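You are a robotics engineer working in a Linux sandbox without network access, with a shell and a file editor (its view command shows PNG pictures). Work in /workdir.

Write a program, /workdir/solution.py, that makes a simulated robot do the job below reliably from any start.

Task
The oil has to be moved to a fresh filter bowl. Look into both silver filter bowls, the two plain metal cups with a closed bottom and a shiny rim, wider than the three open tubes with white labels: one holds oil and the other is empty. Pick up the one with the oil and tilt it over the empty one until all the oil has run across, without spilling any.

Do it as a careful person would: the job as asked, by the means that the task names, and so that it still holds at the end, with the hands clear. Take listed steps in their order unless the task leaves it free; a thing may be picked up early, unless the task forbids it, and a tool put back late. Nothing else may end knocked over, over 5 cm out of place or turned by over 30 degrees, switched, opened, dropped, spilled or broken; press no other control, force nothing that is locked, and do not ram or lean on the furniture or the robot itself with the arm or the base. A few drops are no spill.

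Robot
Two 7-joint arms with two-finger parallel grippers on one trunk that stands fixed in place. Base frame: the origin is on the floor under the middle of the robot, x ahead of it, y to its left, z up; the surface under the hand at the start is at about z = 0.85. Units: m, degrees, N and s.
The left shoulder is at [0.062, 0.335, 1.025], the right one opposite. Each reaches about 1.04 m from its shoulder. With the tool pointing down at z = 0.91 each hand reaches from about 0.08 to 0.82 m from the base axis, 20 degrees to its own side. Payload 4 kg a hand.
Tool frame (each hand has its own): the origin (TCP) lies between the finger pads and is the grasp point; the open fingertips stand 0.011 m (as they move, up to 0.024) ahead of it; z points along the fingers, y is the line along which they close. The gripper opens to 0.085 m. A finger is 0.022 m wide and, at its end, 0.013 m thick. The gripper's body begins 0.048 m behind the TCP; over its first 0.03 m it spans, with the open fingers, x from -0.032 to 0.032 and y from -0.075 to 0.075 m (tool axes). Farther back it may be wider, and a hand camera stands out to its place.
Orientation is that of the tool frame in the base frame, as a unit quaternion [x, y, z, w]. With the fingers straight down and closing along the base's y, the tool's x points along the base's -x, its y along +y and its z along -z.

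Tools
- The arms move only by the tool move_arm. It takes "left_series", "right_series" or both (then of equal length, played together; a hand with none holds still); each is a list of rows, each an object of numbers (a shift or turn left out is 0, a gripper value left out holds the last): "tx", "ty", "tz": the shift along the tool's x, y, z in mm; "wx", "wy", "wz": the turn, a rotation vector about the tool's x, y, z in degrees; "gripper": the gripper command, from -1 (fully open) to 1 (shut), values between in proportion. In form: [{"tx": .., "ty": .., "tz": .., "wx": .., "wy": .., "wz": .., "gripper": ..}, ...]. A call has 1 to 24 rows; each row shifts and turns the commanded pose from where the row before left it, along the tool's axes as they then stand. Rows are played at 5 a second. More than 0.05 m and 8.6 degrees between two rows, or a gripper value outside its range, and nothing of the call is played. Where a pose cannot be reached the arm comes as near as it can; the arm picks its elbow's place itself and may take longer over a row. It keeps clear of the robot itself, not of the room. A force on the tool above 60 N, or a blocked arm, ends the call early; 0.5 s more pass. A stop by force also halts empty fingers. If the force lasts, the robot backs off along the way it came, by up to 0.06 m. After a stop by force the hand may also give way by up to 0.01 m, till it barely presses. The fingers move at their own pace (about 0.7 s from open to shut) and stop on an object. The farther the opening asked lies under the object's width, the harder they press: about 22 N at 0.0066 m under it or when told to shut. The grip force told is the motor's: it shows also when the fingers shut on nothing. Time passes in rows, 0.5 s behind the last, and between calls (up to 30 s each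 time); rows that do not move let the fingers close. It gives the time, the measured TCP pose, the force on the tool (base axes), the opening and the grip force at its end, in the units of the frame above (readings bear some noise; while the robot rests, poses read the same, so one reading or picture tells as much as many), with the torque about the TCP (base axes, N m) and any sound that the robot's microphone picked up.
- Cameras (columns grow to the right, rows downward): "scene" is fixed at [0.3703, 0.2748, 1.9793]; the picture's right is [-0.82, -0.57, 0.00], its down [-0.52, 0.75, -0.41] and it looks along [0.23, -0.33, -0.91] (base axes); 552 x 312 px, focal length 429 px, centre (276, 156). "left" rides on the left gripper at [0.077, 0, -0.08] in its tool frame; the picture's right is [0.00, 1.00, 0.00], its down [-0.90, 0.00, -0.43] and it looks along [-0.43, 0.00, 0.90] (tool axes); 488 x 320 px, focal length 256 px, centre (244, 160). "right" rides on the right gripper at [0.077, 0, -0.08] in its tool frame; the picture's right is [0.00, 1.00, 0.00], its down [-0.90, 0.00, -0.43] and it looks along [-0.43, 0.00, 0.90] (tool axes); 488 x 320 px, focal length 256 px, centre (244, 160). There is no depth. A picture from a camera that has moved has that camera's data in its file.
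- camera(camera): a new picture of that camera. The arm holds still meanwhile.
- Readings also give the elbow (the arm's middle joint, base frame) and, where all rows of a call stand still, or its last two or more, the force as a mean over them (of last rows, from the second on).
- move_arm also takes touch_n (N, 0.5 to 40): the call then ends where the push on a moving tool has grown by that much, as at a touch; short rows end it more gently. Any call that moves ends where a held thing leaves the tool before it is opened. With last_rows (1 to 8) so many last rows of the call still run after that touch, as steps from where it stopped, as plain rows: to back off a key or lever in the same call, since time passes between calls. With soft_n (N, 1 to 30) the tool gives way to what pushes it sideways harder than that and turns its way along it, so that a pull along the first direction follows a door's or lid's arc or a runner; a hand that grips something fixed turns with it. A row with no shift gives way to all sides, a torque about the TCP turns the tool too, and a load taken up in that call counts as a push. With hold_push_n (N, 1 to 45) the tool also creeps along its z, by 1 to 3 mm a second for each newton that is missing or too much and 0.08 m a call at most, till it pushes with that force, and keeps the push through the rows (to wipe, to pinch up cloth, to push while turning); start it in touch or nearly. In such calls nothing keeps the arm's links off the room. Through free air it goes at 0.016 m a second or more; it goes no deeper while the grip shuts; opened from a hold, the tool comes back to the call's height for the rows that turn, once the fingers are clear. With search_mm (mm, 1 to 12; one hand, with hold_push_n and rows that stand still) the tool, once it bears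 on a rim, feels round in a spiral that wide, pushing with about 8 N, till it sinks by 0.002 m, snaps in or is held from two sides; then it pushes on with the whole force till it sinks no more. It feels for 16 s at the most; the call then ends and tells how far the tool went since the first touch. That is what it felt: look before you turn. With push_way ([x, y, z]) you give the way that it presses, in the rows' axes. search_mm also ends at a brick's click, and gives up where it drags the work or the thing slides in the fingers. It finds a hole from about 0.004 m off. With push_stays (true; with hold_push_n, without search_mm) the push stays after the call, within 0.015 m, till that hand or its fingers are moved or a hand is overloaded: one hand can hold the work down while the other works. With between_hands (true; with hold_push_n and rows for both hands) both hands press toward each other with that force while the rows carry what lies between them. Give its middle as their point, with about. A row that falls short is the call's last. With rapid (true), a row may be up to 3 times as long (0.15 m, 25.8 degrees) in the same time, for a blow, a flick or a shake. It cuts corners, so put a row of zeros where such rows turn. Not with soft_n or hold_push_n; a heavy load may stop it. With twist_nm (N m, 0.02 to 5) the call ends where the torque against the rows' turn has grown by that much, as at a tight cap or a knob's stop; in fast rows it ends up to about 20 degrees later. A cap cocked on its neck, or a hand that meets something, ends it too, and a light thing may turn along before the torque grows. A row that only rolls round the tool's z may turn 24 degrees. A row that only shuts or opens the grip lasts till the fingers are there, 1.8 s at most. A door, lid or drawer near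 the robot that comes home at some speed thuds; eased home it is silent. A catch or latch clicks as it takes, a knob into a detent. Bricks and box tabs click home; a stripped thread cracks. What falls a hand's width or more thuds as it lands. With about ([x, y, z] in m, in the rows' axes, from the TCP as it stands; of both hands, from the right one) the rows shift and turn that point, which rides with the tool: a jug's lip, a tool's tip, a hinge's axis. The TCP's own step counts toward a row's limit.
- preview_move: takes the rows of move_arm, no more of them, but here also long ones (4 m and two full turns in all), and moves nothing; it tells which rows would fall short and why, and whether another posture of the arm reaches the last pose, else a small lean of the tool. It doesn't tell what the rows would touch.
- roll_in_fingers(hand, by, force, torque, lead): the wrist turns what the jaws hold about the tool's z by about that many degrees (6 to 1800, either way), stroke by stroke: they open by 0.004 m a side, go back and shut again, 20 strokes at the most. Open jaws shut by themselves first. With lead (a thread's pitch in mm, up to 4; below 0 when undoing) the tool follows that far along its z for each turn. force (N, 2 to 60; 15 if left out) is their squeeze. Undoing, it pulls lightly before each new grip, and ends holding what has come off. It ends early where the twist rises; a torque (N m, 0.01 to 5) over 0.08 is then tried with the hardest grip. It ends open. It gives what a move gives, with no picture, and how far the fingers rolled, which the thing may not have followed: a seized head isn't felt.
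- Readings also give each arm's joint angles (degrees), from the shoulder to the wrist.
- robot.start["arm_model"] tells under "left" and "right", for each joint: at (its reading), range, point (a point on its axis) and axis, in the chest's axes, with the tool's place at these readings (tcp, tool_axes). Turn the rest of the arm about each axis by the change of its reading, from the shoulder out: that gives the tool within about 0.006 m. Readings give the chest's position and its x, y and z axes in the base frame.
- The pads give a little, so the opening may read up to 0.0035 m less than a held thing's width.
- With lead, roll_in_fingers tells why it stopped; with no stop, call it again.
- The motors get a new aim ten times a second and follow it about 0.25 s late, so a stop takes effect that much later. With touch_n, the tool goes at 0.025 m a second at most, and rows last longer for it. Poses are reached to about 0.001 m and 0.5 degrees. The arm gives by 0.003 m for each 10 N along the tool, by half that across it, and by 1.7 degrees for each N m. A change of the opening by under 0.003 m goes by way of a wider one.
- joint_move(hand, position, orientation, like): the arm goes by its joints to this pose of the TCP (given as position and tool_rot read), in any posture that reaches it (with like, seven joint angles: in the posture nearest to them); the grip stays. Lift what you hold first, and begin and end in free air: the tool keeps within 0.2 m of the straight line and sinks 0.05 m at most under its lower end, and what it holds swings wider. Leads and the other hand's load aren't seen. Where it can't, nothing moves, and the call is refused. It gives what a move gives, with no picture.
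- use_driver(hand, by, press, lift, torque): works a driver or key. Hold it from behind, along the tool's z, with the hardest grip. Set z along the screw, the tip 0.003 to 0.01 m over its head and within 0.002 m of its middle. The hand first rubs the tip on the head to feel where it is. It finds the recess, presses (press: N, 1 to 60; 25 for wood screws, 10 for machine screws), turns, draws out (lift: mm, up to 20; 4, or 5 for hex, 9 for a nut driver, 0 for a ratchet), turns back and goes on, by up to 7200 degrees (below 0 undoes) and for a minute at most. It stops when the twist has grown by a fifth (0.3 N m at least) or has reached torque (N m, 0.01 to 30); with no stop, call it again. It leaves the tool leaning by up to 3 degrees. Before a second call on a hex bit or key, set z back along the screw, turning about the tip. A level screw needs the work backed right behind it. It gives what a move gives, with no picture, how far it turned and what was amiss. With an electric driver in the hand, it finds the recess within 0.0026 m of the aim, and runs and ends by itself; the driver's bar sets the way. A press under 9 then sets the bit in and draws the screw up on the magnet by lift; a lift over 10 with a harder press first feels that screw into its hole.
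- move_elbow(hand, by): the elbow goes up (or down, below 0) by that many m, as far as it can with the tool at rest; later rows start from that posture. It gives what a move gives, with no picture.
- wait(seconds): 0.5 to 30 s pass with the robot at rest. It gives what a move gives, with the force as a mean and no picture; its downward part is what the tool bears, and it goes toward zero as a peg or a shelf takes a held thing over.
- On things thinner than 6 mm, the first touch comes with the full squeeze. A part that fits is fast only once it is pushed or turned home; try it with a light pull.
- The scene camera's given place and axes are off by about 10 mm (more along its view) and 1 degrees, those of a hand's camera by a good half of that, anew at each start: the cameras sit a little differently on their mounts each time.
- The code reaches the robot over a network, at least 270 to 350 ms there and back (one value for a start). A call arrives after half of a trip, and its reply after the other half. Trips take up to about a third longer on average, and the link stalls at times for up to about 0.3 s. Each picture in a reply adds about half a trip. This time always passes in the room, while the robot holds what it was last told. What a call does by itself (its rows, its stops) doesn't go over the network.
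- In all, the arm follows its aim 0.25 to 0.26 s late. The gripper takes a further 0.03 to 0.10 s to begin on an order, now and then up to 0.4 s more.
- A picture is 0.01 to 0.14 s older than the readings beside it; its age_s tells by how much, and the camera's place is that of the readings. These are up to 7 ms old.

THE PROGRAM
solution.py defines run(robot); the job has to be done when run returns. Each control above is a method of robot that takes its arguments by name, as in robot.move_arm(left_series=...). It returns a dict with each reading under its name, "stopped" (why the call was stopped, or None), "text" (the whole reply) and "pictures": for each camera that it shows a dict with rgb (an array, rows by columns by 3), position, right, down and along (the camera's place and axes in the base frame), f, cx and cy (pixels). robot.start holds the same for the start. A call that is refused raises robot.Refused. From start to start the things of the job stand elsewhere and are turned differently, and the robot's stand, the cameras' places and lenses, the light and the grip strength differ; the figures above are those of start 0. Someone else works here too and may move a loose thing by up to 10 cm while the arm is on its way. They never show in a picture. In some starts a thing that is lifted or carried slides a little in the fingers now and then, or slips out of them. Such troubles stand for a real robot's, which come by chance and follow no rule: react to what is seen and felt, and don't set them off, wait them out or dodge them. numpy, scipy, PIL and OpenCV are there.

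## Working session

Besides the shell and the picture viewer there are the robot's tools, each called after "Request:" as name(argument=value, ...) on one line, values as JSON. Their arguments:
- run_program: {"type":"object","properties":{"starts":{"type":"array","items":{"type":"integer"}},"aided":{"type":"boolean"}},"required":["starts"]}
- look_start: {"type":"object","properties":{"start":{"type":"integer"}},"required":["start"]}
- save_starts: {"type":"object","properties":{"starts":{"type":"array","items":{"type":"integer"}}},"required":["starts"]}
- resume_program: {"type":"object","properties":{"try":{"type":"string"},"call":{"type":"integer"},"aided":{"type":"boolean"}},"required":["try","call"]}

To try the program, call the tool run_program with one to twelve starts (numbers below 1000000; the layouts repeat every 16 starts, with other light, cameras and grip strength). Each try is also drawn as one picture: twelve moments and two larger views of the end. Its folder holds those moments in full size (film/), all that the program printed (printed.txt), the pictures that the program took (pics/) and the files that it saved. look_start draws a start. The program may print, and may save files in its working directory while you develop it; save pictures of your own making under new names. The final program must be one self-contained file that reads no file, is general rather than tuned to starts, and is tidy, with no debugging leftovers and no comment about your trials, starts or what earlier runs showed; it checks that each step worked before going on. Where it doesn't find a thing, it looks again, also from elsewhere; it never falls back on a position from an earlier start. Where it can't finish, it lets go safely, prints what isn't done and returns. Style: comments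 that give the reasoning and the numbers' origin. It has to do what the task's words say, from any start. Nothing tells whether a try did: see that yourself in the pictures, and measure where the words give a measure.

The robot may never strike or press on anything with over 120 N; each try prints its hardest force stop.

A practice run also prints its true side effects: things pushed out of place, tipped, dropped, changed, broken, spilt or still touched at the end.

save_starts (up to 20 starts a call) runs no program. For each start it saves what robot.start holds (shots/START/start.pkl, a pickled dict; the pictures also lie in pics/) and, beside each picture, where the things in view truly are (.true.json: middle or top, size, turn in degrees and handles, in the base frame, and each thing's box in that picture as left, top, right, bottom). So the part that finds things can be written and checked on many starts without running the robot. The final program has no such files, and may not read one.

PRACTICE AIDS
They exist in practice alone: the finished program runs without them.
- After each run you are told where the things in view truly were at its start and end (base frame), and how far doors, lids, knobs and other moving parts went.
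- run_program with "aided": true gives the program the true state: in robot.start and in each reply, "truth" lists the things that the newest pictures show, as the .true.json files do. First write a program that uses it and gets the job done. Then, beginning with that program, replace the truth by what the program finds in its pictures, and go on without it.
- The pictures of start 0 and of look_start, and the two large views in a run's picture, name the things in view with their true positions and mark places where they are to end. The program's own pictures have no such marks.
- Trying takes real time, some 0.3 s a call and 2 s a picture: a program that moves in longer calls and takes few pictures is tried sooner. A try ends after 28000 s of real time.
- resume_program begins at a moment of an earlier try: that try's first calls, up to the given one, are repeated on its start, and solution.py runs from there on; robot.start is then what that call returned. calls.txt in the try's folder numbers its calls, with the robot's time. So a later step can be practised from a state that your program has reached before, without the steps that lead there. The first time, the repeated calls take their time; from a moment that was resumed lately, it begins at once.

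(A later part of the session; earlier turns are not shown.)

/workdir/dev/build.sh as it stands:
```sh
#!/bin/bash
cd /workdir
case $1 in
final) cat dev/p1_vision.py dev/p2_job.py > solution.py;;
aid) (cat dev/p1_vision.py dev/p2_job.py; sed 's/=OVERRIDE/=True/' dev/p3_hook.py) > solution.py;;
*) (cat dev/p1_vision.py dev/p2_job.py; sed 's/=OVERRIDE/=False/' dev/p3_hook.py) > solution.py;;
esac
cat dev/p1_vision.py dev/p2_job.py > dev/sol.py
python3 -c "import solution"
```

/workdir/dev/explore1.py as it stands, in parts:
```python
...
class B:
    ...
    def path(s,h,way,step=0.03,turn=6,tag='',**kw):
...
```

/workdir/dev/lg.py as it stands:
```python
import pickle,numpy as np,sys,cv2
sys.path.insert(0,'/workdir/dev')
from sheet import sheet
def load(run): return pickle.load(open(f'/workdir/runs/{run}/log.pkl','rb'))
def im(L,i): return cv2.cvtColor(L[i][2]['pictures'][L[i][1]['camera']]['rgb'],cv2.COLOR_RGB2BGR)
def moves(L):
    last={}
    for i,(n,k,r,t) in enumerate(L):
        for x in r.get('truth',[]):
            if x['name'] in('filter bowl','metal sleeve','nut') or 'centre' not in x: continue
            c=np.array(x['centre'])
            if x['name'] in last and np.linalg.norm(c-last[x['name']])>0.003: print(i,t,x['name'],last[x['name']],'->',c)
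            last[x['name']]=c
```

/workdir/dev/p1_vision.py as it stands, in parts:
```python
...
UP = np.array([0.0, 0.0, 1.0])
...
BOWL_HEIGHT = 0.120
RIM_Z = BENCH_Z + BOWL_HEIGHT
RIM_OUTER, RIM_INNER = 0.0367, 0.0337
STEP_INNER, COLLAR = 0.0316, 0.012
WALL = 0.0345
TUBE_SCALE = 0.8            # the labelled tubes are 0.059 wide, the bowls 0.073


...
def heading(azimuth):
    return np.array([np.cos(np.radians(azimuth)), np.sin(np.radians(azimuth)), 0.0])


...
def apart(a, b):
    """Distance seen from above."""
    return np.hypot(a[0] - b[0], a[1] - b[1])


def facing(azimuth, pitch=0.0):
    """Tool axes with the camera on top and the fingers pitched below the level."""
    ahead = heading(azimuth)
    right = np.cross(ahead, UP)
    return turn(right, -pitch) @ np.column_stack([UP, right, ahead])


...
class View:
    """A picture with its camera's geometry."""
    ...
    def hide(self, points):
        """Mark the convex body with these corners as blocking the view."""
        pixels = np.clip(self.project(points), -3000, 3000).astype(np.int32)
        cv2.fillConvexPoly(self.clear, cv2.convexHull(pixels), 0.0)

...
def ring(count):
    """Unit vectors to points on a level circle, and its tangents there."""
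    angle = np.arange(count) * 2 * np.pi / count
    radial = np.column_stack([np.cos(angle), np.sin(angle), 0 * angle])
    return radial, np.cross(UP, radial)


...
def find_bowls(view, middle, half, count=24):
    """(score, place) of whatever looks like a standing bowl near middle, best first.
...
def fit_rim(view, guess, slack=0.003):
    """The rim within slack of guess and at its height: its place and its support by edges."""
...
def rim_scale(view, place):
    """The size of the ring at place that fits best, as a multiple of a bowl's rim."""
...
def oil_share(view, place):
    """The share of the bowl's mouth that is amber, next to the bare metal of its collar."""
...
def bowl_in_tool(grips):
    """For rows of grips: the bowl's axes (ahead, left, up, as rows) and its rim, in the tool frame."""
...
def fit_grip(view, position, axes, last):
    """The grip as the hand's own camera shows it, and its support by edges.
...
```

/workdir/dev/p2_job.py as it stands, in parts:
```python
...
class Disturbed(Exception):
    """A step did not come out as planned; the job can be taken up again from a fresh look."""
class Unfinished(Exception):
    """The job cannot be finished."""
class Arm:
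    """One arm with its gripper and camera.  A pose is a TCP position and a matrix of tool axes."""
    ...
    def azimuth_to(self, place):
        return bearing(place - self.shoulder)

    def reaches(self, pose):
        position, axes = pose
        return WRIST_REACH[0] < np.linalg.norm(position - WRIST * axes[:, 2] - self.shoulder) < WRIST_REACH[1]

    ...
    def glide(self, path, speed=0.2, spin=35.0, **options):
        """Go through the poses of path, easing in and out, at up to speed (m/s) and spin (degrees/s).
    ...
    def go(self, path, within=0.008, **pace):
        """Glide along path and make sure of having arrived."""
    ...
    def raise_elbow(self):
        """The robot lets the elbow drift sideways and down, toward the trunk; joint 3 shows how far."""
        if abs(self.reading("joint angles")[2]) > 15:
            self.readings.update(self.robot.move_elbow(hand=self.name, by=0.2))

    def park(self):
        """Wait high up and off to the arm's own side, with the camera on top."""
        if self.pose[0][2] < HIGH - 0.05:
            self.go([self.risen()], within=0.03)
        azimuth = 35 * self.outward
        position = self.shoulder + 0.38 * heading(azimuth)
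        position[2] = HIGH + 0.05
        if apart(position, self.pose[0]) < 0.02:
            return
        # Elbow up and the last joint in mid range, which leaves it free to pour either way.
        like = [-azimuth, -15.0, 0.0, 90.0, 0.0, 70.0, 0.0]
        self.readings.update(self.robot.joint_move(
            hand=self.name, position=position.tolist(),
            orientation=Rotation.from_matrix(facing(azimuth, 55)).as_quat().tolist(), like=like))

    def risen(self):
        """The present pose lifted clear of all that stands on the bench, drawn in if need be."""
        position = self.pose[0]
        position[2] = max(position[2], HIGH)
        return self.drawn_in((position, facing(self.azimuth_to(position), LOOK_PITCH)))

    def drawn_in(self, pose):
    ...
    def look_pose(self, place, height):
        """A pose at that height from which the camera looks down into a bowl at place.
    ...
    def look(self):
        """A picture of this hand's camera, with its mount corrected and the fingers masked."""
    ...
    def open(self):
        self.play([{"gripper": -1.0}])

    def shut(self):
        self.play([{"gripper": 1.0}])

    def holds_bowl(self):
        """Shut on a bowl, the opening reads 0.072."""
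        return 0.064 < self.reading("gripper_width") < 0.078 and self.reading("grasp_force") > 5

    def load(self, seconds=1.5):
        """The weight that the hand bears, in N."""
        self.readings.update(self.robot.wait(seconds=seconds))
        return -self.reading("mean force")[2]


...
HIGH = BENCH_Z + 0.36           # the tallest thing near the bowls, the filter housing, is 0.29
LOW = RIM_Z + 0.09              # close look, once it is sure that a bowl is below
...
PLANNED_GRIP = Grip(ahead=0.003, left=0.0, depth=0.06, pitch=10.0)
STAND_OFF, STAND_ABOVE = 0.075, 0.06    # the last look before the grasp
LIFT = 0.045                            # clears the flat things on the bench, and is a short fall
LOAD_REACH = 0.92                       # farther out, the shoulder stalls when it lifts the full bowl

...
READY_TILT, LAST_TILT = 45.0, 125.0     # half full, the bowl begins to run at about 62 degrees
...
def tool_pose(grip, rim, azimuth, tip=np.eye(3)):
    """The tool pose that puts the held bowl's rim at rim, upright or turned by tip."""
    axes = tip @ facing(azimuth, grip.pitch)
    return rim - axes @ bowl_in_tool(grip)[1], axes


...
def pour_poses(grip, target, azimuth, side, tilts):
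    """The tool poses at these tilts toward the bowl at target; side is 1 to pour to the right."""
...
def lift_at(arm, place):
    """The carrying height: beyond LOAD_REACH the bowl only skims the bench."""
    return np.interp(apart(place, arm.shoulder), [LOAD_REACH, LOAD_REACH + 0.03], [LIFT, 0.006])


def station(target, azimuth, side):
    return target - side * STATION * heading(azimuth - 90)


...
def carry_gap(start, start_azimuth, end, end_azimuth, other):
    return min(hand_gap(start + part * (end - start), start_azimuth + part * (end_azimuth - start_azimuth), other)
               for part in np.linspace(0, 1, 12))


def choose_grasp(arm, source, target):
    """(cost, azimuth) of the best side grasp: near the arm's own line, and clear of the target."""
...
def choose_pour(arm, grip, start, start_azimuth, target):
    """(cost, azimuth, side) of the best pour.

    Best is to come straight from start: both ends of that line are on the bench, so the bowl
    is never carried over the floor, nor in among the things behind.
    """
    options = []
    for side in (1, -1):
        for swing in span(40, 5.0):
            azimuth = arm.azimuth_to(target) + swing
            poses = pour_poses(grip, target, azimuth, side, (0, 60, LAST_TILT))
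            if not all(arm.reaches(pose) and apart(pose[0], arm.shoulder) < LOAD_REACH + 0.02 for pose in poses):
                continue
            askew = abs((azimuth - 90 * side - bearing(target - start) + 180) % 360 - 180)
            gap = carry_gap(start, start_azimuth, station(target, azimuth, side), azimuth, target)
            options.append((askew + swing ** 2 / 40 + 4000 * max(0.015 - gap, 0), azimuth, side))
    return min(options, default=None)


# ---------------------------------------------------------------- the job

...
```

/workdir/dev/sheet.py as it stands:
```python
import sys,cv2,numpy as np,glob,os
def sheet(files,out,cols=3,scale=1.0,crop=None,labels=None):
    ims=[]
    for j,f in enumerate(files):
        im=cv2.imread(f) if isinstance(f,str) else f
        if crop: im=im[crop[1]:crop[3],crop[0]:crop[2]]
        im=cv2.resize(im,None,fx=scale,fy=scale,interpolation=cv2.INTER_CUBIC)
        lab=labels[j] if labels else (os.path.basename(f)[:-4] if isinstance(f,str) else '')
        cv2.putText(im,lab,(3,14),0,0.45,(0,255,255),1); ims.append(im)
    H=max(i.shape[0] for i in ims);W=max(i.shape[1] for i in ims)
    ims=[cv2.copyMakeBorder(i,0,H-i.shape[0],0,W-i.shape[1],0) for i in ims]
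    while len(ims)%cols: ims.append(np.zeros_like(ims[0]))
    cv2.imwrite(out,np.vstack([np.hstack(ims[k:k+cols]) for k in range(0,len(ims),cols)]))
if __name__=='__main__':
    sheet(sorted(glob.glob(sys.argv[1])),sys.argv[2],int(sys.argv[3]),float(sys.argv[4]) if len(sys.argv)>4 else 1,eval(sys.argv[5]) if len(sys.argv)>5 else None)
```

```bash
cd /workdir/dev && cp p2_job.py p2_job_v2.py && cat > /tmp/q.py <<'EOF'
import sys; sys.path.insert(0,'/workdir/dev')
from lg import *
import glob,os
for d in sorted(glob.glob('/workdir/runs/009_*')):
    run=os.path.basename(d); L=load(run)
    print(run, len(L)); moves(L)
L=load('009_start0')
for x in L[0][2]['truth']: print({k:v for k,v in x.items() if k not in('box',)})
print('END')
for i in range(len(L)-1,0,-1):
    if 'truth' in L[i][2] and any(t['name']=='filter bowl' for t in L[i][2]['truth']):
        for x in L[i][2]['truth']:
            if x['name']=='filter bowl': print(i,x)
        break
EOF
python3 /tmp/q.py; cd /workdir; ls runs/009_start0; grep -h set_down runs/009_*/printed.txt | cut -c1-260 | head -30
```

```text
009_start0 75
009_start10 73
009_start11 70
009_start14 77
009_start2 76
009_start3 103
009_start4 108
009_start5 70
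009_start6 232
191 pick_up filter housing [ 0.792 -0.346  0.995] -> [ 0.854 -0.36   0.995]
193 pick_up filter housing [ 0.854 -0.36   0.995] -> [ 0.858 -0.358  0.995]
009_start7 70
009_start8 70
009_start9 95
{'name': 'filter bowl', 'centre': [0.909, 0.235, 0.91], 'size': [0.074, 0.072, 0.12], 'yaw': 160.0, 'tilt': 0, 'foot_top_z': [0.85, 0.97]}
{'name': 'filter bowl', 'centre': [0.506, -0.147, 0.91], 'size': [0.074, 0.072, 0.12], 'yaw': -90.0, 'tilt': 0, 'foot_top_z': [0.85, 0.97]}
END
74 {'name': 'filter bowl', 'centre': [0.911, 0.234, 0.91], 'size': [0.074, 0.072, 0.12], 'yaw': 159.0, 'tilt': 0, 'foot_top_z': [0.85, 0.97]}
74 {'name': 'filter bowl', 'centre': [0.506, -0.147, 0.91], 'size': [0.074, 0.072, 0.12], 'yaw': -90.0, 'tilt': 0, 'foot_top_z': [0.85, 0.97]}
calls.txt
film
film.png
log.pkl
pics
printed.txt
solution.py
[62] 164.6 set_down<put_back left [0.9079, 0.2343, 0.9054] q[8, 63, 4, 84, 1, -47, -4] F[0.4, 0.3, 0.0] w0.0714  stopped in row 20 (left hand): the force on the tool changed by as much as was asked; the commanded pose now lies on the row's line, as far along a
[63] 165.9 open<let_go<set_down left [0.9075, 0.2352, 0.9057] q[8, 62, 4, 84, 1, -46, -4] F[0.4, -0.6, -0.2] w0.0853 [-0.08, -0.05, -0.02]  ["left joints allow a turn about the tool's z of: [330.0, -320.0]"]
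[64] 170.3 back_off<let_go<set_down left [0.8331, 0.2441, 1.0597] q[8, 39, 3, 100, 3, -39, -4] F[-0.3, -0.9, -0.8] w0.0853   ["left joints allow a turn about the tool's z of: [350.0, -350.0]"]
[59] 147.5 set_down<put_back left [0.7934, 0.2119, 0.9057] q[16, 56, 10, 108, 1, -63, -9] F[0.4, 0.3, -0.4] w0.0712  stopped in row 20 (left hand): the force on the tool changed by as much as was asked; the commanded pose now lies on the row's line, as far alo
[60] 148.7 open<let_go<set_down left [0.7934, 0.2119, 0.9057] q[16, 56, 11, 108, 1, -62, -9] F[-0.4, 1.1, -0.2] w0.0849 [0.11, 0.16, 0.05]  ["left joints allow a turn about the tool's z of: [310.0, -310.0]"]
[61] 152.9 back_off<let_go<set_down left [0.7195, 0.2267, 1.0598] q[16, 30, 10, 121, 5, -51, -8] F[0.4, -0.4, 0.9] w0.0849   ["left joints allow a turn about the tool's z of: [350.0, -350.0]"]
[57] 147.0 set_down<put_back left [0.9489, 0.2433, 0.9085] q[10, 65, 8, 74, 2, -37, -9] F[-0.1, -0.6, 0.1] w0.0703  stopped in row 19 (left hand): the force on the tool changed by as much as was asked; the commanded pose now lies on the row's line, as far alon
[58] 148.3 open<let_go<set_down left [0.949, 0.2444, 0.9085] q[10, 65, 8, 74, 2, -37, -9] F[0.2, -0.1, 0.6] w0.0851 [0.22, 0.01, -0.17]  ["left joints allow a turn about the tool's z of: [350.0, -350.0]"]
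[59] 152.5 back_off<let_go<set_down left [0.8744, 0.2526, 1.0616] q[10, 43, 8, 91, 4, -33, -8] F[-0.6, -0.3, -0.1] w0.0851   ["left joints allow a turn about the tool's z of: [350.0, -350.0]"]
[64] 163.5 set_down<put_back left [0.9982, 0.0577, 0.928] q[19, 72, 9, 45, 16, -11, -24] F[0.3, 0.2, 0.2] w0.0708  stopped in row 7 (left hand): the force on the tool changed by as much as was asked; the commanded pose now lies on the row's line, as far along 
[65] 164.8 open<let_go<set_down left [0.9969, 0.0575, 0.9282] q[19, 71, 10, 46, 16, -11, -24] F[-0.7, -0.7, 0.6] w0.0851 [0.09, -0.18, -0.17]  ["left joints allow a turn about the tool's z of: [350.0, -350.0]"]
[66] 169.0 back_off<let_go<set_down left [0.9252, 0.0792, 1.0605] q[23, 52, 14, 71, 12, -24, -22] F[0.0, 0.1, -0.2] w0.0851   ["left joints allow a turn about the tool's z of: [350.0, -350.0]"]
[63] 158.2 set_down<put_back left [0.9122, 0.2504, 0.9057] q[7, 63, 4, 83, 2, -46, -5] F[0.9, -0.4, 0.1] w0.0715  stopped in row 19 (left hand): the force on the tool changed by as much as was asked; the commanded pose now lies on the row's line, as far along 
[64] 159.5 open<let_go<set_down left [0.9112, 0.2506, 0.9058] q[7, 62, 4, 83, 2, -46, -5] F[-0.6, -0.7, -1.2] w0.0846 [-0.06, 0.01, 0.21]  ["left joints allow a turn about the tool's z of: [330.0, -320.0]"]
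[65] 163.7 back_off<let_go<set_down left [0.838, 0.2571, 1.0606] q[8, 39, 4, 99, 2, -38, -4] F[0.5, 0.2, 0.5] w0.0846   ["left joints allow a turn about the tool's z of: [350.0, -350.0]"]
[26] 69.7 set_down<recover left [0.8053, -0.034, 0.9047] q[33, 62, 12, 90, 2, -52, -12] F[2.2, -0.2, 1.6] w0.0712  stopped in row 3 (left hand): the force on the tool changed by as much as was asked; the commanded pose now lies on the row's line, as far along 
[27] 71.1 open<let_go<set_down left [0.8045, -0.034, 0.9036] q[33, 62, 12, 90, 1, -53, -12] F[0.0, 1.3, 0.5] w0.0852 [0.3, -0.38, 0.47]  ["left joints allow a turn about the tool's z of: [320.0, -310.0]"]
[28] 75.3 back_off<let_go<set_down left [0.7384, -0.0012, 1.0604] q[34, 37, 13, 105, 5, -42, -11] F[0.0, -0.7, 0.0] w0.0852   ["left joints allow a turn about the tool's z of: [350.0, -350.0]"]
[88] 218.5 set_down<put_back left [0.8066, -0.0368, 0.9119] q[30, 59, 7, 89, 2, -46, -8] F[-0.1, -0.2, -1.3] w0.0703  stopped in row 20 (left hand): the force on the tool changed by as much as was asked; the commanded pose now lies on the row's line, as far al
[89] 219.8 open<let_go<set_down left [0.8058, -0.0363, 0.9122] q[30, 59, 7, 89, 2, -46, -8] F[0.0, 0.2, 0.1] w0.0853 [0.0, 0.0, -0.2]  ["left joints allow a turn about the tool's z of: [330.0, -320.0]"]
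[90] 224.1 back_off<let_go<set_down left [0.7394, -0.004, 1.0599] q[31, 37, 7, 104, 2, -41, -6] F[0.8, 0.4, 0.3] w0.0853   ["left joints allow a turn about the tool's z of: [350.0, -350.0]"]
[35] 83.2 set_down<recover left [0.5581, -0.1883, 0.9103] q[63, 63, 12, 109, -23, -79, -6] F[0.5, -0.4, -3.7] w0.07  stopped in row 16 (left hand): the force on the tool changed by as much as was asked; the commanded pose now lies on the row's line, as far alo
[36] 84.4 open<let_go<set_down left [0.558, -0.1883, 0.9107] q[63, 63, 12, 109, -23, -79, -6] F[0.0, -1.0, 0.9] w0.0849 [0.01, -0.17, -0.77]  ["left joints allow a turn about the tool's z of: [210.0, -280.0]"]
[37] 89.0 back_off<let_go<set_down left [0.4956, -0.1447, 1.0605] q[54, 28, 10, 126, 4, -54, -6] F[-0.1, -0.4, 0.7] w0.0849   ["left joints allow a turn about the tool's z of: [350.0, -350.0]"]
[93] 217.4 set_down<put_back left [0.6479, -0.0881, 0.9065] q[33, 54, -3, 112, 1, -65, 2] F[0.6, -0.7, -0.2] w0.0707  stopped in row 19 (left hand): the force on the tool changed by as much as was asked; the commanded pose now lies on the row's line, as far al
[94] 218.6 open<let_go<set_down left [0.6479, -0.0882, 0.9065] q[33, 55, -3, 112, 1, -65, 2] F[-0.2, 0.2, -0.9] w0.0854 [0.25, -0.22, 0.0]  ["left joints allow a turn about the tool's z of: [300.0, -310.0]"]
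[95] 222.8 back_off<let_go<set_down left [0.5872, -0.0444, 1.0602] q[31, 28, -5, 125, 0, -53, 2] F[-0.4, 0.3, 0.4] w0.0854   ["left joints allow a turn about the tool's z of: [350.0, -350.0]"]
[54] 148.0 set_down<put_back left [0.9229, 0.0941, 0.9051] q[1, 69, -10, 65, 49, -38, -26] F[0.6, -0.6, -0.1] w0.0712  stopped in row 20 (left hand): the force on the tool changed by as much as was asked; the commanded pose now lies on the row's line, as far a
[55] 149.3 open<let_go<set_down left [0.9229, 0.0941, 0.9051] q[1, 69, -10, 65, 49, -38, -26] F[0.4, -0.2, 0.0] w0.0851 [0.02, 0.01, -0.06]  ["left joints allow a turn about the tool's z of: [320.0, -360.0]"]
[56] 154.4 back_off<let_go<set_down left [0.8618, 0.1388, 1.0605] q[20, 44, 12, 90, 7, -33, -14] F[-0.9, 0.6, 0.6] w0.0851   ["left joints allow a turn about the tool's z of: [350.0, -350.0]"]
```

```bash
cd /workdir/dev && cat > /tmp/edit.py <<'EOF'
s = open('/workdir/dev/p2_job.py').read()
def rep(a, b):
    global s
    assert s.count(a) == 1, (s.count(a), a)
    s = s.replace(a, b)

rep('''        like = [-azimuth, -15.0, 0.0, 90.0, 0.0, 70.0, 0.0]
        self.readings.update(self.robot.joint_move(
            hand=self.name, position=position.tolist(),
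            orientation=Rotation.from_matrix(facing(azimuth, 55)).as_quat().tolist(), like=like))
''', '''        like = [-azimuth, -15.0, 0.0, 90.0, 0.0, 70.0, 0.0]
        axes = facing(azimuth, 55)
        try:
            self.readings.update(self.robot.joint_move(
                hand=self.name, position=position.tolist(),
                orientation=Rotation.from_matrix(axes).as_quat().tolist(), like=like))
        except self.robot.Refused:
            self.go([(position, self.pose[1]), (position, axes)], within=0.03)
''')
rep('''STAND_OFF, STAND_ABOVE = 0.075, 0.06    # the last look before the grasp
''', '''STAND_OFF, STAND_ABOVE = 0.075, 0.10    # the last look before the grasp: the whole hand still above the rims
''')
rep('''            if not all(arm.reaches(pose) and apart(pose[0], arm.shoulder) < LOAD_REACH + 0.02 for pose in poses):
                continue
''', '''            if not all(arm.reaches(pose) for pose in poses):
                continue
            stretch = max(apart(position, arm.shoulder) for position, _ in poses) - LOAD_REACH
''')
rep('''            options.append((askew + swing ** 2 / 40 + 4000 * max(0.015 - gap, 0), azimuth, side))
''', '''            options.append((askew + swing ** 2 / 40 + 4000 * (max(0.015 - gap, 0) + max(stretch, 0)), azimuth, side))
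''')
head = s[:s.index('# ---------------------------------------------------------------- the job')]
job = '''def stands(home, target):
    """Places to set the bowl down: between its home and the target, where there must be bench.

    0.22 from the target leaves room for any grasp, 0.15 for the hand as it is.
    """
    way = apart(home, target)
    first = min(way - 0.15, 0.0)
    return [home + (target - home) * step / way for step in np.arange(first, max(way - 0.22, first) + 0.001, 0.01)]


# ---------------------------------------------------------------- the job

Bowl = namedtuple("Bowl", "place oil")

WORK_MIDDLE, WORK_HALF = np.array([0.65, 0.0, RIM_Z]), 0.6     # all that the arms can reach ahead
MOVED = 0.13            # someone may move a bowl by 0.1; the scene camera is off by a few cm
SURE_RIM = 0.3          # support by edges: 0 for chance, 0.6 for a rim sharp all round, so half of one
HAS_OIL = 0.08          # oil fills a good third of the mouth in the picture; a highlight far less


class Job:
    def __init__(self, robot):
        self.robot = robot
        readings = dict(robot.start)
        self.arms = [Arm(robot, name, readings) for name in ("left", "right")]
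        self.source = self.target = None    # the bowls' places as last seen
        self.home = None                    # where the oil bowl was first picked up
        self.holder = self.grip = None      # the arm that holds the bowl, and how
        self.azimuth = None                 # of the hand at the bowl, while it is down there
        self.pouring = None                 # (azimuth, side, tilt) while the bowl is tilted
        self.emptied = False                # the held bowl has been tilted all the way

    def other(self, arm):
        return self.arms[1 - self.arms.index(arm)]

    # ----- finding the bowls

    def hover(self, arm, place):
        """Bring arm's camera high over place, parking the other arm if it is in the way."""
        pose = arm.look_pose(place, HIGH)
        other = self.other(arm)
        parts = np.linspace(0, 1, 12)[:, None]
        mine = np.vstack([arm.shoulder + parts * (pose[0] - arm.shoulder), arm.pose[0] + parts * (pose[0] - arm.pose[0])])
        theirs = other.shoulder + parts * (other.pose[0] - other.shoulder)
        if min(apart(a, b) for a in mine for b in theirs) < 0.2:
            other.park()
        arm.go([arm.risen(), pose], within=0.02)
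        arm.raise_elbow()

    def spot(self, view, place, within=MOVED):
        """The places of all bowls within that distance of place in a hand's picture, nearest first."""
        fits = [fit_rim(view, guess, 0.006) for _, guess in find_bowls(view, place, within, 8)[:4]]
        places = [fitted for fitted, support in fits if support > SURE_RIM and apart(fitted, place) < within
                  and abs(rim_scale(view, fitted) - 1) < (1 - TUBE_SCALE) * 0.45]
        return sorted(places, key=lambda found: apart(found, place))

    def look_into(self, arm, place, known=()):
        """Find a bowl near place, other than the known ones, and look into it.  None if there is none."""
        def new(view):
            return [p for p in self.spot(view, place) if all(apart(p, k) > 0.06 for k in known)]

        self.hover(arm, place)
        places = new(arm.look())
        for _ in range(3):
            if not places:
                return None
            place = places[0]
            arm.go([arm.look_pose(place, LOW)])
            view = arm.look()
            places = new(view)
            if places and apart(places[0], place) < 0.02:
                return Bowl(places[0], oil_share(view, places[0]))
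        return None

    def nearer_arm(self, place):
        return min(self.arms, key=lambda arm: apart(arm.shoulder, place))

    def leads(self):
        """Places worth a look: where the bowls were, what the scene camera shows, then a sweep by hand."""
        yield from (place for place in (self.target, self.source) if place is not None)
        scene = View(self.robot.camera(camera="scene")["pictures"]["scene"])
        yield from (place for _, place in find_bowls(scene, WORK_MIDDLE, WORK_HALF)[:4])
        for x, y in ((0.5, -0.25), (0.75, -0.2), (0.9, 0.15), (0.6, 0.15), (0.6, 0.5), (0.5, -0.6)):
            middle = np.array([x, y, RIM_Z])
            arm = self.nearer_arm(middle)
            self.hover(arm, middle)
            yield from self.spot(arm.look(), middle, 0.3)

    def look_into_both(self):
        bowls = []
        for lead in self.leads():
            known = [bowl.place for bowl in bowls]
            arm = self.nearer_arm(lead)
            if not 0.3 < apart(lead, arm.shoulder) < 1.15 or any(apart(lead, k) < 0.06 for k in known):
                continue
            bowl = self.look_into(arm, lead, known)
            if bowl:
                bowls.append(bowl)
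            if len(bowls) == 2:
                break
        else:
            raise Disturbed(f"{len(bowls)} of the two bowls found")
        if self.home is None:
            bowls.sort(key=lambda bowl: -bowl.oil)
            if not bowls[0].oil > HAS_OIL > bowls[1].oil:
                raise Disturbed("the bowls do not show as one with oil and one empty")
        else:       # some oil may have run by now, so only their places tell them apart
            bowls.sort(key=lambda bowl: apart(bowl.place, self.source) - apart(bowl.place, self.target))
        return bowls

    def survey(self):
        """Look into both bowls, and set source and target.  Returns the oil that shows in each."""
        try:
            source, target = self.look_into_both()
        except Disturbed as error:
            print(f"looking again: {error}")
            source, target = self.look_into_both()
        self.source, self.target = source.place, target.place
        return source.oil, target.oil

    # ----- picking up

    def choose_arm(self):
        options = []
        for arm in self.arms:
            grasp = choose_grasp(arm, self.source, self.target)
            pour = grasp and choose_pour(arm, PLANNED_GRIP, self.source, grasp[1], self.target)
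            if pour:
                # An arm that pours away from its own side need not reach past the target, among
                # whatever stands there, and leaves the other arm a free view of it.
                options.append((pour[2] != arm.outward, grasp[0] + pour[0], arm))
        if not options:
            raise Disturbed("no arm can both grasp the oil bowl and tilt it over the other")
        return min(options, key=lambda option: option[:2])[2]

    def watch_target(self, watcher):
        """Follow the target in the picture of the arm that hovers over it.  False if it is not there."""
        taken = self.source if self.holder is None else self.held_rim()
        places = [place for place in self.spot(watcher.look(), self.target) if apart(place, taken) > 0.06]
        if places and apart(places[0], self.target) > 0.008:    # less is this far view's own error
            self.target = places[0]
        return bool(places)

    def check_target(self, watcher):
        if not (self.watch_target(watcher) or self.watch_target(watcher)):
            raise Disturbed("the bowl to be filled is not where it was")

    def pick_up(self, arm):
        watcher = self.other(arm)
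        if apart(arm.pose[0], self.source) > 0.15:
            self.hover(arm, self.source)
        self.hover(watcher, self.target)
        arm.go([arm.look_pose(self.source, LOW)])
        self.check_target(watcher)
        places = [p for p in self.spot(arm.look(), self.source) if apart(p, self.target) > 0.06]
        if not places:
            raise Disturbed("the oil bowl is not where it was")
        self.source = places[0]
        grasp = choose_grasp(arm, self.source, self.target)
        if grasp is None:
            raise Disturbed("the oil bowl cannot be grasped where it stands")

        # Down to just before the bowl, and measure it once more from there.  The wrist passes
        # through its straight position on the way, which is smooth only in the arm's own plane.
        arm.raise_elbow()
        azimuth = self.azimuth = grasp[1]
        before = self.source - STAND_OFF * heading(azimuth)
        arm.go([arm.drawn_in(tool_pose(PLANNED_GRIP, before + 0.13 * UP, arm.azimuth_to(before))),
                arm.drawn_in(tool_pose(PLANNED_GRIP, before + 0.13 * UP, azimuth)),
                tool_pose(PLANNED_GRIP, before + STAND_ABOVE * UP, azimuth)], speed=0.1)
        place, support = fit_rim(arm.look(), self.source, 0.008)
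        if support < SURE_RIM:
            raise Disturbed("the oil bowl moved while the hand came down")
        self.source = place
        arm.go([tool_pose(PLANNED_GRIP, place - 0.06 * heading(azimuth), azimuth),
                tool_pose(PLANNED_GRIP, place, azimuth)], within=0.002, speed=0.05)
        arm.shut()
        self.holder, self.grip, self.emptied = arm, PLANNED_GRIP, False
        if self.home is None and arm.holds_bowl():
            self.home = place
        self.check_grip()

        here = self.under_bowl()
        arm.go([tool_pose(self.grip, here + lift_at(arm, here) * UP, azimuth)], speed=0.05)
        self.check_grip()

    def held_rim(self):
        position, axes = self.holder.pose
        return position + axes @ bowl_in_tool(self.grip)[1]

    def held_axes(self):
        """The turn of the held bowl from standing upright."""
        return self.holder.pose[1] @ facing(0.0, self.grip.pitch).T

    def under_bowl(self):
        """The place that the held bowl would have if it were set straight down."""
        return np.append(self.held_rim()[:2], RIM_Z)

    def measure_grip(self):
        """Follow the bowl's slides in the fingers.  Returns the picture, or None if it does not show the bowl."""
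        arm = self.holder
        if not arm.holds_bowl():
            raise Disturbed("the bowl is not in the fingers")
        view = arm.look()
        grip, support = fit_grip(view, *arm.pose, self.grip)
        if support < SURE_RIM:
            return None
        # Less than this is the measurement's own scatter.
        if np.linalg.norm(np.subtract(grip, self.grip)[:3]) > 0.002 or abs(grip.pitch - self.grip.pitch) > 2.5:
            self.grip = grip
        return view

    def check_grip(self):
        view = self.measure_grip() or self.measure_grip()
        if view is None:
            raise Disturbed("the bowl does not show in the fingers as it should")
        # The pads are 0.022 wide and hold badly once they reach the collar; and to right a bowl
        # that has swung by more than the hand's pitch, the wrist would have to go down to the bench.
        if self.grip.depth < COLLAR + 0.015 or abs(self.grip.pitch - PLANNED_GRIP.pitch) > 12:
            raise Disturbed("the bowl has slid too far in the fingers")
        return view

    # ----- carrying

    def carry(self, end, azimuth):
        """Carry the upright bowl to above end: low, unless it is high already or the target is in the way."""
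        arm, start, start_azimuth = self.holder, self.under_bowl(), self.azimuth
        over = (self.held_rim()[2] > RIM_Z + BOWL_HEIGHT
                or carry_gap(start, start_azimuth, end, azimuth, self.target) < 0.004)
        path = []
        for part in np.linspace(0, 1, 9):
            place = start + part * (end - start)
            lift = OVER_RIMS if over else lift_at(arm, place)
            path.append(tool_pose(self.grip, place + lift * UP, start_azimuth + part * (azimuth - start_azimuth)))
        self.azimuth = azimuth
        arm.go(path + [tool_pose(self.grip, end + lift_at(arm, end) * UP, azimuth)], speed=0.08, spin=15.0)

    def carry_stage(self, end, azimuth, longest):
        """Carry the bowl toward end by one of equal stages, none longer than longest."""
        here = self.under_bowl()
        part = 1 / np.ceil(max(apart(here, end), 0.001) / longest)
        self.carry(here + part * (end - here), self.azimuth + part * (azimuth - self.azimuth))
        self.holder.raise_elbow()

    def is_at(self, end, azimuth):
        """Near enough that the next move can take up the rest."""
        return apart(self.under_bowl(), end) < 0.015 and abs(azimuth - self.azimuth) < 7

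    def bring_to_target(self):
        """Carry the bowl to beside the target.  Returns the side to pour to."""
        arm = self.holder
        for _ in range(14):
            self.check_target(self.other(arm))
            here = self.under_bowl()
            pour = choose_pour(arm, self.grip, here, self.azimuth, self.target)
            if pour is None:
                raise Disturbed("the bowl to be filled is out of reach")
            _, azimuth, side = pour
            end = station(self.target, azimuth, side)
            if self.is_at(end, azimuth):
                return side
            # In short stages, so that a slide is seen in time, and so that the bowls would not
            # meet (0.073 apart) if the target were moved 0.1 this way just after the look.
            self.carry_stage(end, azimuth, np.clip(apart(here, self.target) - 0.185, 0.045, 0.12))
            self.check_grip()
        raise Disturbed("the bowl to be filled does not stay put")

    # ----- pouring

    def tilt_to(self, tilt, spin, **options):
        azimuth, side, start = self.pouring
        path = pour_poses(self.grip, self.target, azimuth, side, np.linspace(start, tilt, int(abs(tilt - start) / 3) + 2))
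        position, axes = self.holder.pose
        position[2] = max(position[2], path[0][0][2])       # after a slide: up first, then across
        try:
            self.holder.go([(position, axes)] + path, within=0.003, speed=0.05, spin=spin, **options)
        finally:
            self.pouring = azimuth, side, np.degrees(np.arccos(np.clip(self.held_axes()[2, 2], -1, 1)))

    def check_aim(self):
        """Measure the grip and the target's rim, both in one picture of the pouring hand."""
        view = self.check_grip()
        radial, _ = ring(24)
        hull = np.vstack([(RIM_OUTER + 0.002) * radial + height * UP for height in (0.001, -0.05)])
        view.hide(self.held_rim() + hull @ self.held_axes().T)
        place, support = fit_rim(view, self.target, 0.012)
        if support < SURE_RIM:
            self.tilt_back(high=True)
            self.watch_target(self.other(self.holder))
            raise Disturbed("the bowl to be filled is not under the lip")
        if apart(place, self.target) > 0.0015:
            self.target = place

    def pour(self, side):
        arm = self.holder
        self.pouring = self.azimuth, side, 0.0
        self.tilt_to(READY_TILT, 15.0)
        arm.raise_elbow()
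        full = arm.load()
        # Slowly while most of the oil runs, so that the stream stays thin and short; a push of
        # 6 N, well over the oil's weight, means that something is in the way.
        for tilt, spin in ((55, 6.0), (66, 4.0), (77, 4.0), (88, 4.0), (102, 6.0), (LAST_TILT, 10.0)):
            if self.pouring[2] < 70:
                self.check_aim()
            else:       # the bowl now hides too much of the target's rim
                self.check_grip()
            self.tilt_to(tilt, spin, touch_n=6.0)
        empty = arm.load(5.0)       # and the film on the wall has time to drain
        self.emptied = True
        print(f"poured {full - empty:.1f} N of oil")
        self.measure_grip()
        self.tilt_back()

    def tilt_back(self, high=False):
        """Right the bowl, the lip over the target until it cannot drip; with high, above all rims."""
        arm = self.holder
        if self.pouring[2] > READY_TILT + 5:
            self.tilt_to(READY_TILT, 20.0)
        if high:
            azimuth, side, _ = self.pouring
            upright = tool_pose(self.grip, station(self.target, azimuth, side) + OVER_RIMS * UP, azimuth)
            position, axes = arm.pose
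            arm.go([(np.append(position[:2], upright[0][2]), axes), upright], speed=0.06, spin=20.0)
        else:
            self.tilt_to(0.0, 20.0)
        self.pouring = None
        arm.raise_elbow()

    # ----- putting down

    def put_down(self):
        """Stand the bowl on the bench and let go: at its home when emptied, else as near as may be."""
        self.measure_grip()
        wish = self.home if self.emptied else self.under_bowl()
        # Should something lie there, the next choices are 0.05 on.
        for stand in sorted(stands(self.home, self.target), key=lambda place: apart(place, wish))[:11:5]:
            grasp = choose_grasp(self.holder, stand, self.target)
            azimuth = grasp[1] if grasp and self.emptied else self.azimuth
            for _ in range(8):
                if self.is_at(stand, azimuth):
                    break
                self.carry_stage(stand, azimuth, 0.15)
                self.measure_grip()
            if self.lower():
                self.let_go()
                return
        raise Disturbed("the bowl does not come to stand on the bench")

    def lower(self):
        """Lower the upright bowl till something takes it.  True if that is the bench."""
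        # The bowl weighs 2.3 N empty, so a change of 4 N means that it stands.
        self.holder.glide([tool_pose(self.grip, self.under_bowl() - 0.012 * UP, self.azimuth)], speed=0.015, touch_n=4.0)
        self.measure_grip()
        return abs(self.held_rim()[2] - RIM_Z) < 0.006

    def let_go(self):
        arm, self.source = self.holder, self.under_bowl()
        self.holder = self.pouring = None
        arm.open()
        self.back_off(arm)

    def back_off(self, arm):
        """Straight back till the fingers are clear of the bowl, then up."""
        position, axes = arm.pose
        back = position - STAND_OFF * heading(self.azimuth)
        self.azimuth = None
        above = np.append(back[:2], LOW)
        arm.glide([(back, axes), (above, axes), (above, facing(arm.azimuth_to(above), PLANNED_GRIP.pitch))], speed=0.08)
        arm.raise_elbow()

    def recover(self):
        """After a disturbance: get the bowl onto the bench and the hand away from it."""
        for _ in range(3):
            if self.holder is None or not self.holder.holds_bowl():
                break
            try:
                if self.pouring:
                    self.tilt_back()
                self.put_down()
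            except Disturbed as error:
                print(f"putting down again: {error}")
        if self.holder is not None:
            # Lost, or else as far down as it will go: there is no better place to open.
            self.let_go()
        elif self.azimuth is not None:
            self.back_off(min(self.arms, key=lambda arm: arm.pose[0][2]))

    # ----- all of it

    def do(self):
        for arm in self.arms:
            arm.park()
        for tries_left in range(6, -1, -1):
            in_source, in_target = self.survey()
            if in_source < HAS_OIL:
                if in_target < HAS_OIL:
                    raise Unfinished("no oil shows in either bowl")
                return
            if not tries_left:
                raise Unfinished("oil is left in the first bowl")
            try:
                self.pick_up(self.choose_arm())
                self.pour(self.bring_to_target())
                self.put_down()
            except Disturbed as error:
                print(f"looking again: {error}")
                self.recover()


def run(robot):
    job = Job(robot)
    try:
        job.do()
        print("done: the oil is in the fresh bowl, and the emptied bowl is back on the bench")
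    except (Unfinished, Disturbed, robot.Refused) as error:
        print(f"not done: {error}")
        job.recover()
    for arm in job.arms:
        arm.glide([arm.risen()])
'''
s = head.rstrip('\n') + '\n\n\n' + job
rep('''LOAD_REACH = 0.92  ''', '''OVER_RIMS = BOWL_HEIGHT + 0.03          # the lift that clears a bowl
LOAD_REACH = 0.92  ''')
open('/workdir/dev/p2_job.py', 'w').write(s)
EOF
python3 /tmp/edit.py && ./build.sh dev && cat plan_t.py && OMP_NUM_THREADS=1 python3 plan_t.py
```

```text
import sys,pickle,json,time; sys.path.insert(0,'dev')
from sol import *
print(PLANNED_GRIP)
class R: pass
bad=0
for i in range(96):
    r=R(); r.start=pickle.load(open(f'shots/{i}/start.pkl','rb')); j=Job(r)
    T=np.array([t['centre'] for t in json.load(open(f'shots/{i}/pics/000_scene.true.json'))['things'] if t['name']=='filter bowl'])+[0,0,.06]
    S=find_bowls(View(r.start['pictures']['scene']),WORK_MIDDLE,WORK_HALF)
    if max(min(apart(p,t) for _,p in S[:2]) for t in T)>0.06: print('scene',i,S[:3])
    if i<16:
        j.source,j.target=T; a=j.choose_arm(); g=choose_grasp(a,*T); p=choose_pour(a,PLANNED_GRIP,T[0],g[1],T[1])
        print(i,a.name,np.round(g),round(a.azimuth_to(T[0])),round(hand_gap(T[0],g[1],T[1],STAND_OFF),3),np.round(p),round(a.azimuth_to(T[1])),round(carry_gap(T[0],g[1],station(T[1],*p[1:]),p[1],T[1]),3))
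Grip(ahead=0.003, left=0.0, depth=0.06, pitch=10.0)Traceback (most recent call last):
  File "/workdir/dev/plan_t.py", line 7, in <module>
    r=R(); r.start=pickle.load(open(f'shots/{i}/start.pkl','rb')); j=Job(r)
                               ~~~~^^^^^^^^^^^^^^^^^^^^^^^^^^^^^
FileNotFoundError: [Errno 2] No such file or directory: 'shots/0/start.pkl'
```

```bash
cd /workdir/dev && cat > /tmp/edit.py <<'EOF'
s = open('/workdir/dev/p2_job.py').read()
def rep(a, b):
    global s
    assert s.count(a) == 1, (s.count(a), a)
    s = s.replace(a, b)
rep('''        places = [fitted for fitted, support in fits if support > SURE_RIM and apart(fitted, place) < within
                  and abs(rim_scale(view, fitted) - 1) < (1 - TUBE_SCALE) * 0.45]
''', '''        places = [fitted for fitted, support in fits
                  if support > SURE_RIM and apart(fitted, place) < within and abs(rim_scale(view, fitted) - 1) < SAME_SIZE]
''')
rep('''HAS_OIL = 0.08 ''', '''SAME_SIZE = 0.09        # about half way to the labelled tubes, which are a fifth narrower
HAS_OIL = 0.08 ''')
rep('''        # Should something lie there, the next choices are 0.05 on.
        for stand in sorted(stands(self.home, self.target), key=lambda place: apart(place, wish))[:11:5]:
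''', '''        places = stands(self.home, self.target)
        # Should something lie there, the next choice is five places (0.05) on, and the last its home.
        for stand in (*sorted(places, key=lambda place: apart(place, wish))[:6:5], places[0]):
''')
rep('''            if self.lower():
                self.let_go()
                return
        raise Disturbed("the bowl does not come to stand on the bench")
''', '''            if self.lower():
                break
        self.let_go()
''')
rep('''        for _ in range(3):
            if self.holder is None or not self.holder.holds_bowl():
                break
            try:
                if self.pouring:
                    self.tilt_back()
                self.put_down()
            except Disturbed as error:
                print(f"putting down again: {error}")
        if self.holder is not None:
            # Lost, or else as far down as it will go: there is no better place to open.
            self.let_go()
        elif self.azimuth is not None:
            self.back_off(min(self.arms, key=lambda arm: arm.pose[0][2]))
''', '''        if self.holder is None and self.azimuth is not None:
            self.back_off(min(self.arms, key=lambda arm: arm.pose[0][2]))
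        for _ in range(4):
            if self.holder is None:
                return
            try:
                if not self.holder.holds_bowl():
                    self.let_go()
                elif self.pouring:
                    self.tilt_back()
                else:
                    self.put_down()
            except Disturbed as error:
                print(f"putting down again: {error}")
        if self.holder is not None:
            raise Unfinished("the bowl cannot be brought down to the bench")
''')
rep('''                self.recover()


def run(robot):''', '''                self.recover()

    def leave(self):
        """End with the bowl on the bench and both hands high above it."""
        self.recover()
        for arm in self.arms:
            arm.glide([arm.risen()])


def run(robot):''')
rep('''    try:
        job.do()
        print("done: the oil is in the fresh bowl, and the emptied bowl is back on the bench")
    except (Unfinished, Disturbed, robot.Refused) as error:
        print(f"not done: {error}")
        job.recover()
    for arm in job.arms:
        arm.glide([arm.risen()])
''', '''    troubles = (Unfinished, Disturbed, robot.Refused)
    try:
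        job.do()
        print("done: the oil is in the fresh bowl, and the emptied bowl is back on the bench")
    except troubles as error:
        print(f"not done: the oil is not known to be in the fresh bowl ({error})")
    try:
        job.leave()
    except troubles as error:
        print(f"not done: the hands are not clear ({error})")
''')
open('/workdir/dev/p2_job.py', 'w').write(s)
s = open('/workdir/dev/p1_vision.py').read()
rep('''TUBE_SCALE = 0.8            # the labelled tubes are 0.059 wide, the bowls 0.073
''', '')
open('/workdir/dev/p1_vision.py', 'w').write(s)
EOF
python3 /tmp/edit.py && ./build.sh dev && cd /workdir && OMP_NUM_THREADS=1 python3 dev/plan_t.py
```

```text
Grip(ahead=0.003, left=0.0, depth=0.06, pitch=10.0)
0 left [ 0. -7.] -7 0.34 [  1. -47.   1.] -47 0.022
1 left [  0. -21.] -21 0.085 [  1. -32.   1.] -37 0.022
2 left [ 0. -6.] -6 0.309 [  2. -49.   1.] -44 0.022
3 left [  0. -26.] -26 0.204 [  3. -58.   1.] -53 0.022
4 left [  0. -36.] -36 0.204 [ 31. -35.   1.] -55 0.022
5 left [ 21. -36.] -16 0.049 [ 23. -45.   1.] -25 0.022
6 left [  5. -20.] -15 0.057 [ 31. -48.   1.] -28 0.022
7 left [ 0. -7.] -7 0.208 [  8. -15.   1.] -30 0.022
8 left [  0. -18.] -18 0.119 [  6. -49.   1.] -39 0.022
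9 left [  0. -10.] -10 0.259 [  3. -47.   1.] -42 0.022
10 left [  0. -10.] -10 0.182 [  3. -44.   1.] -39 0.022
11 left [ 0. -6.] -6 0.184 [  8. -45.   1.] -30 0.022
12 left [  0. -19.] -19 0.238 [  3. -43.   1.] -53 0.022
13 left [  0. -24.] -24 0.081 [  4. -30.   1.] -40 0.022
14 left [  0. -17.] -17 0.275 [  6. -56.   1.] -46 0.022
15 left [ 0. -9.] -9 0.279 [  3. -55.   1.] -45 0.022
scene 23 [(0.8715391887779353, array([ 0.087 , -0.3305,  0.97  ])), (0.8622333880567664, array([ 0.774, -0.08 ,  0.97 ])), (0.8481167856980208, array([0.8375, 0.239 , 0.97  ]))]
```

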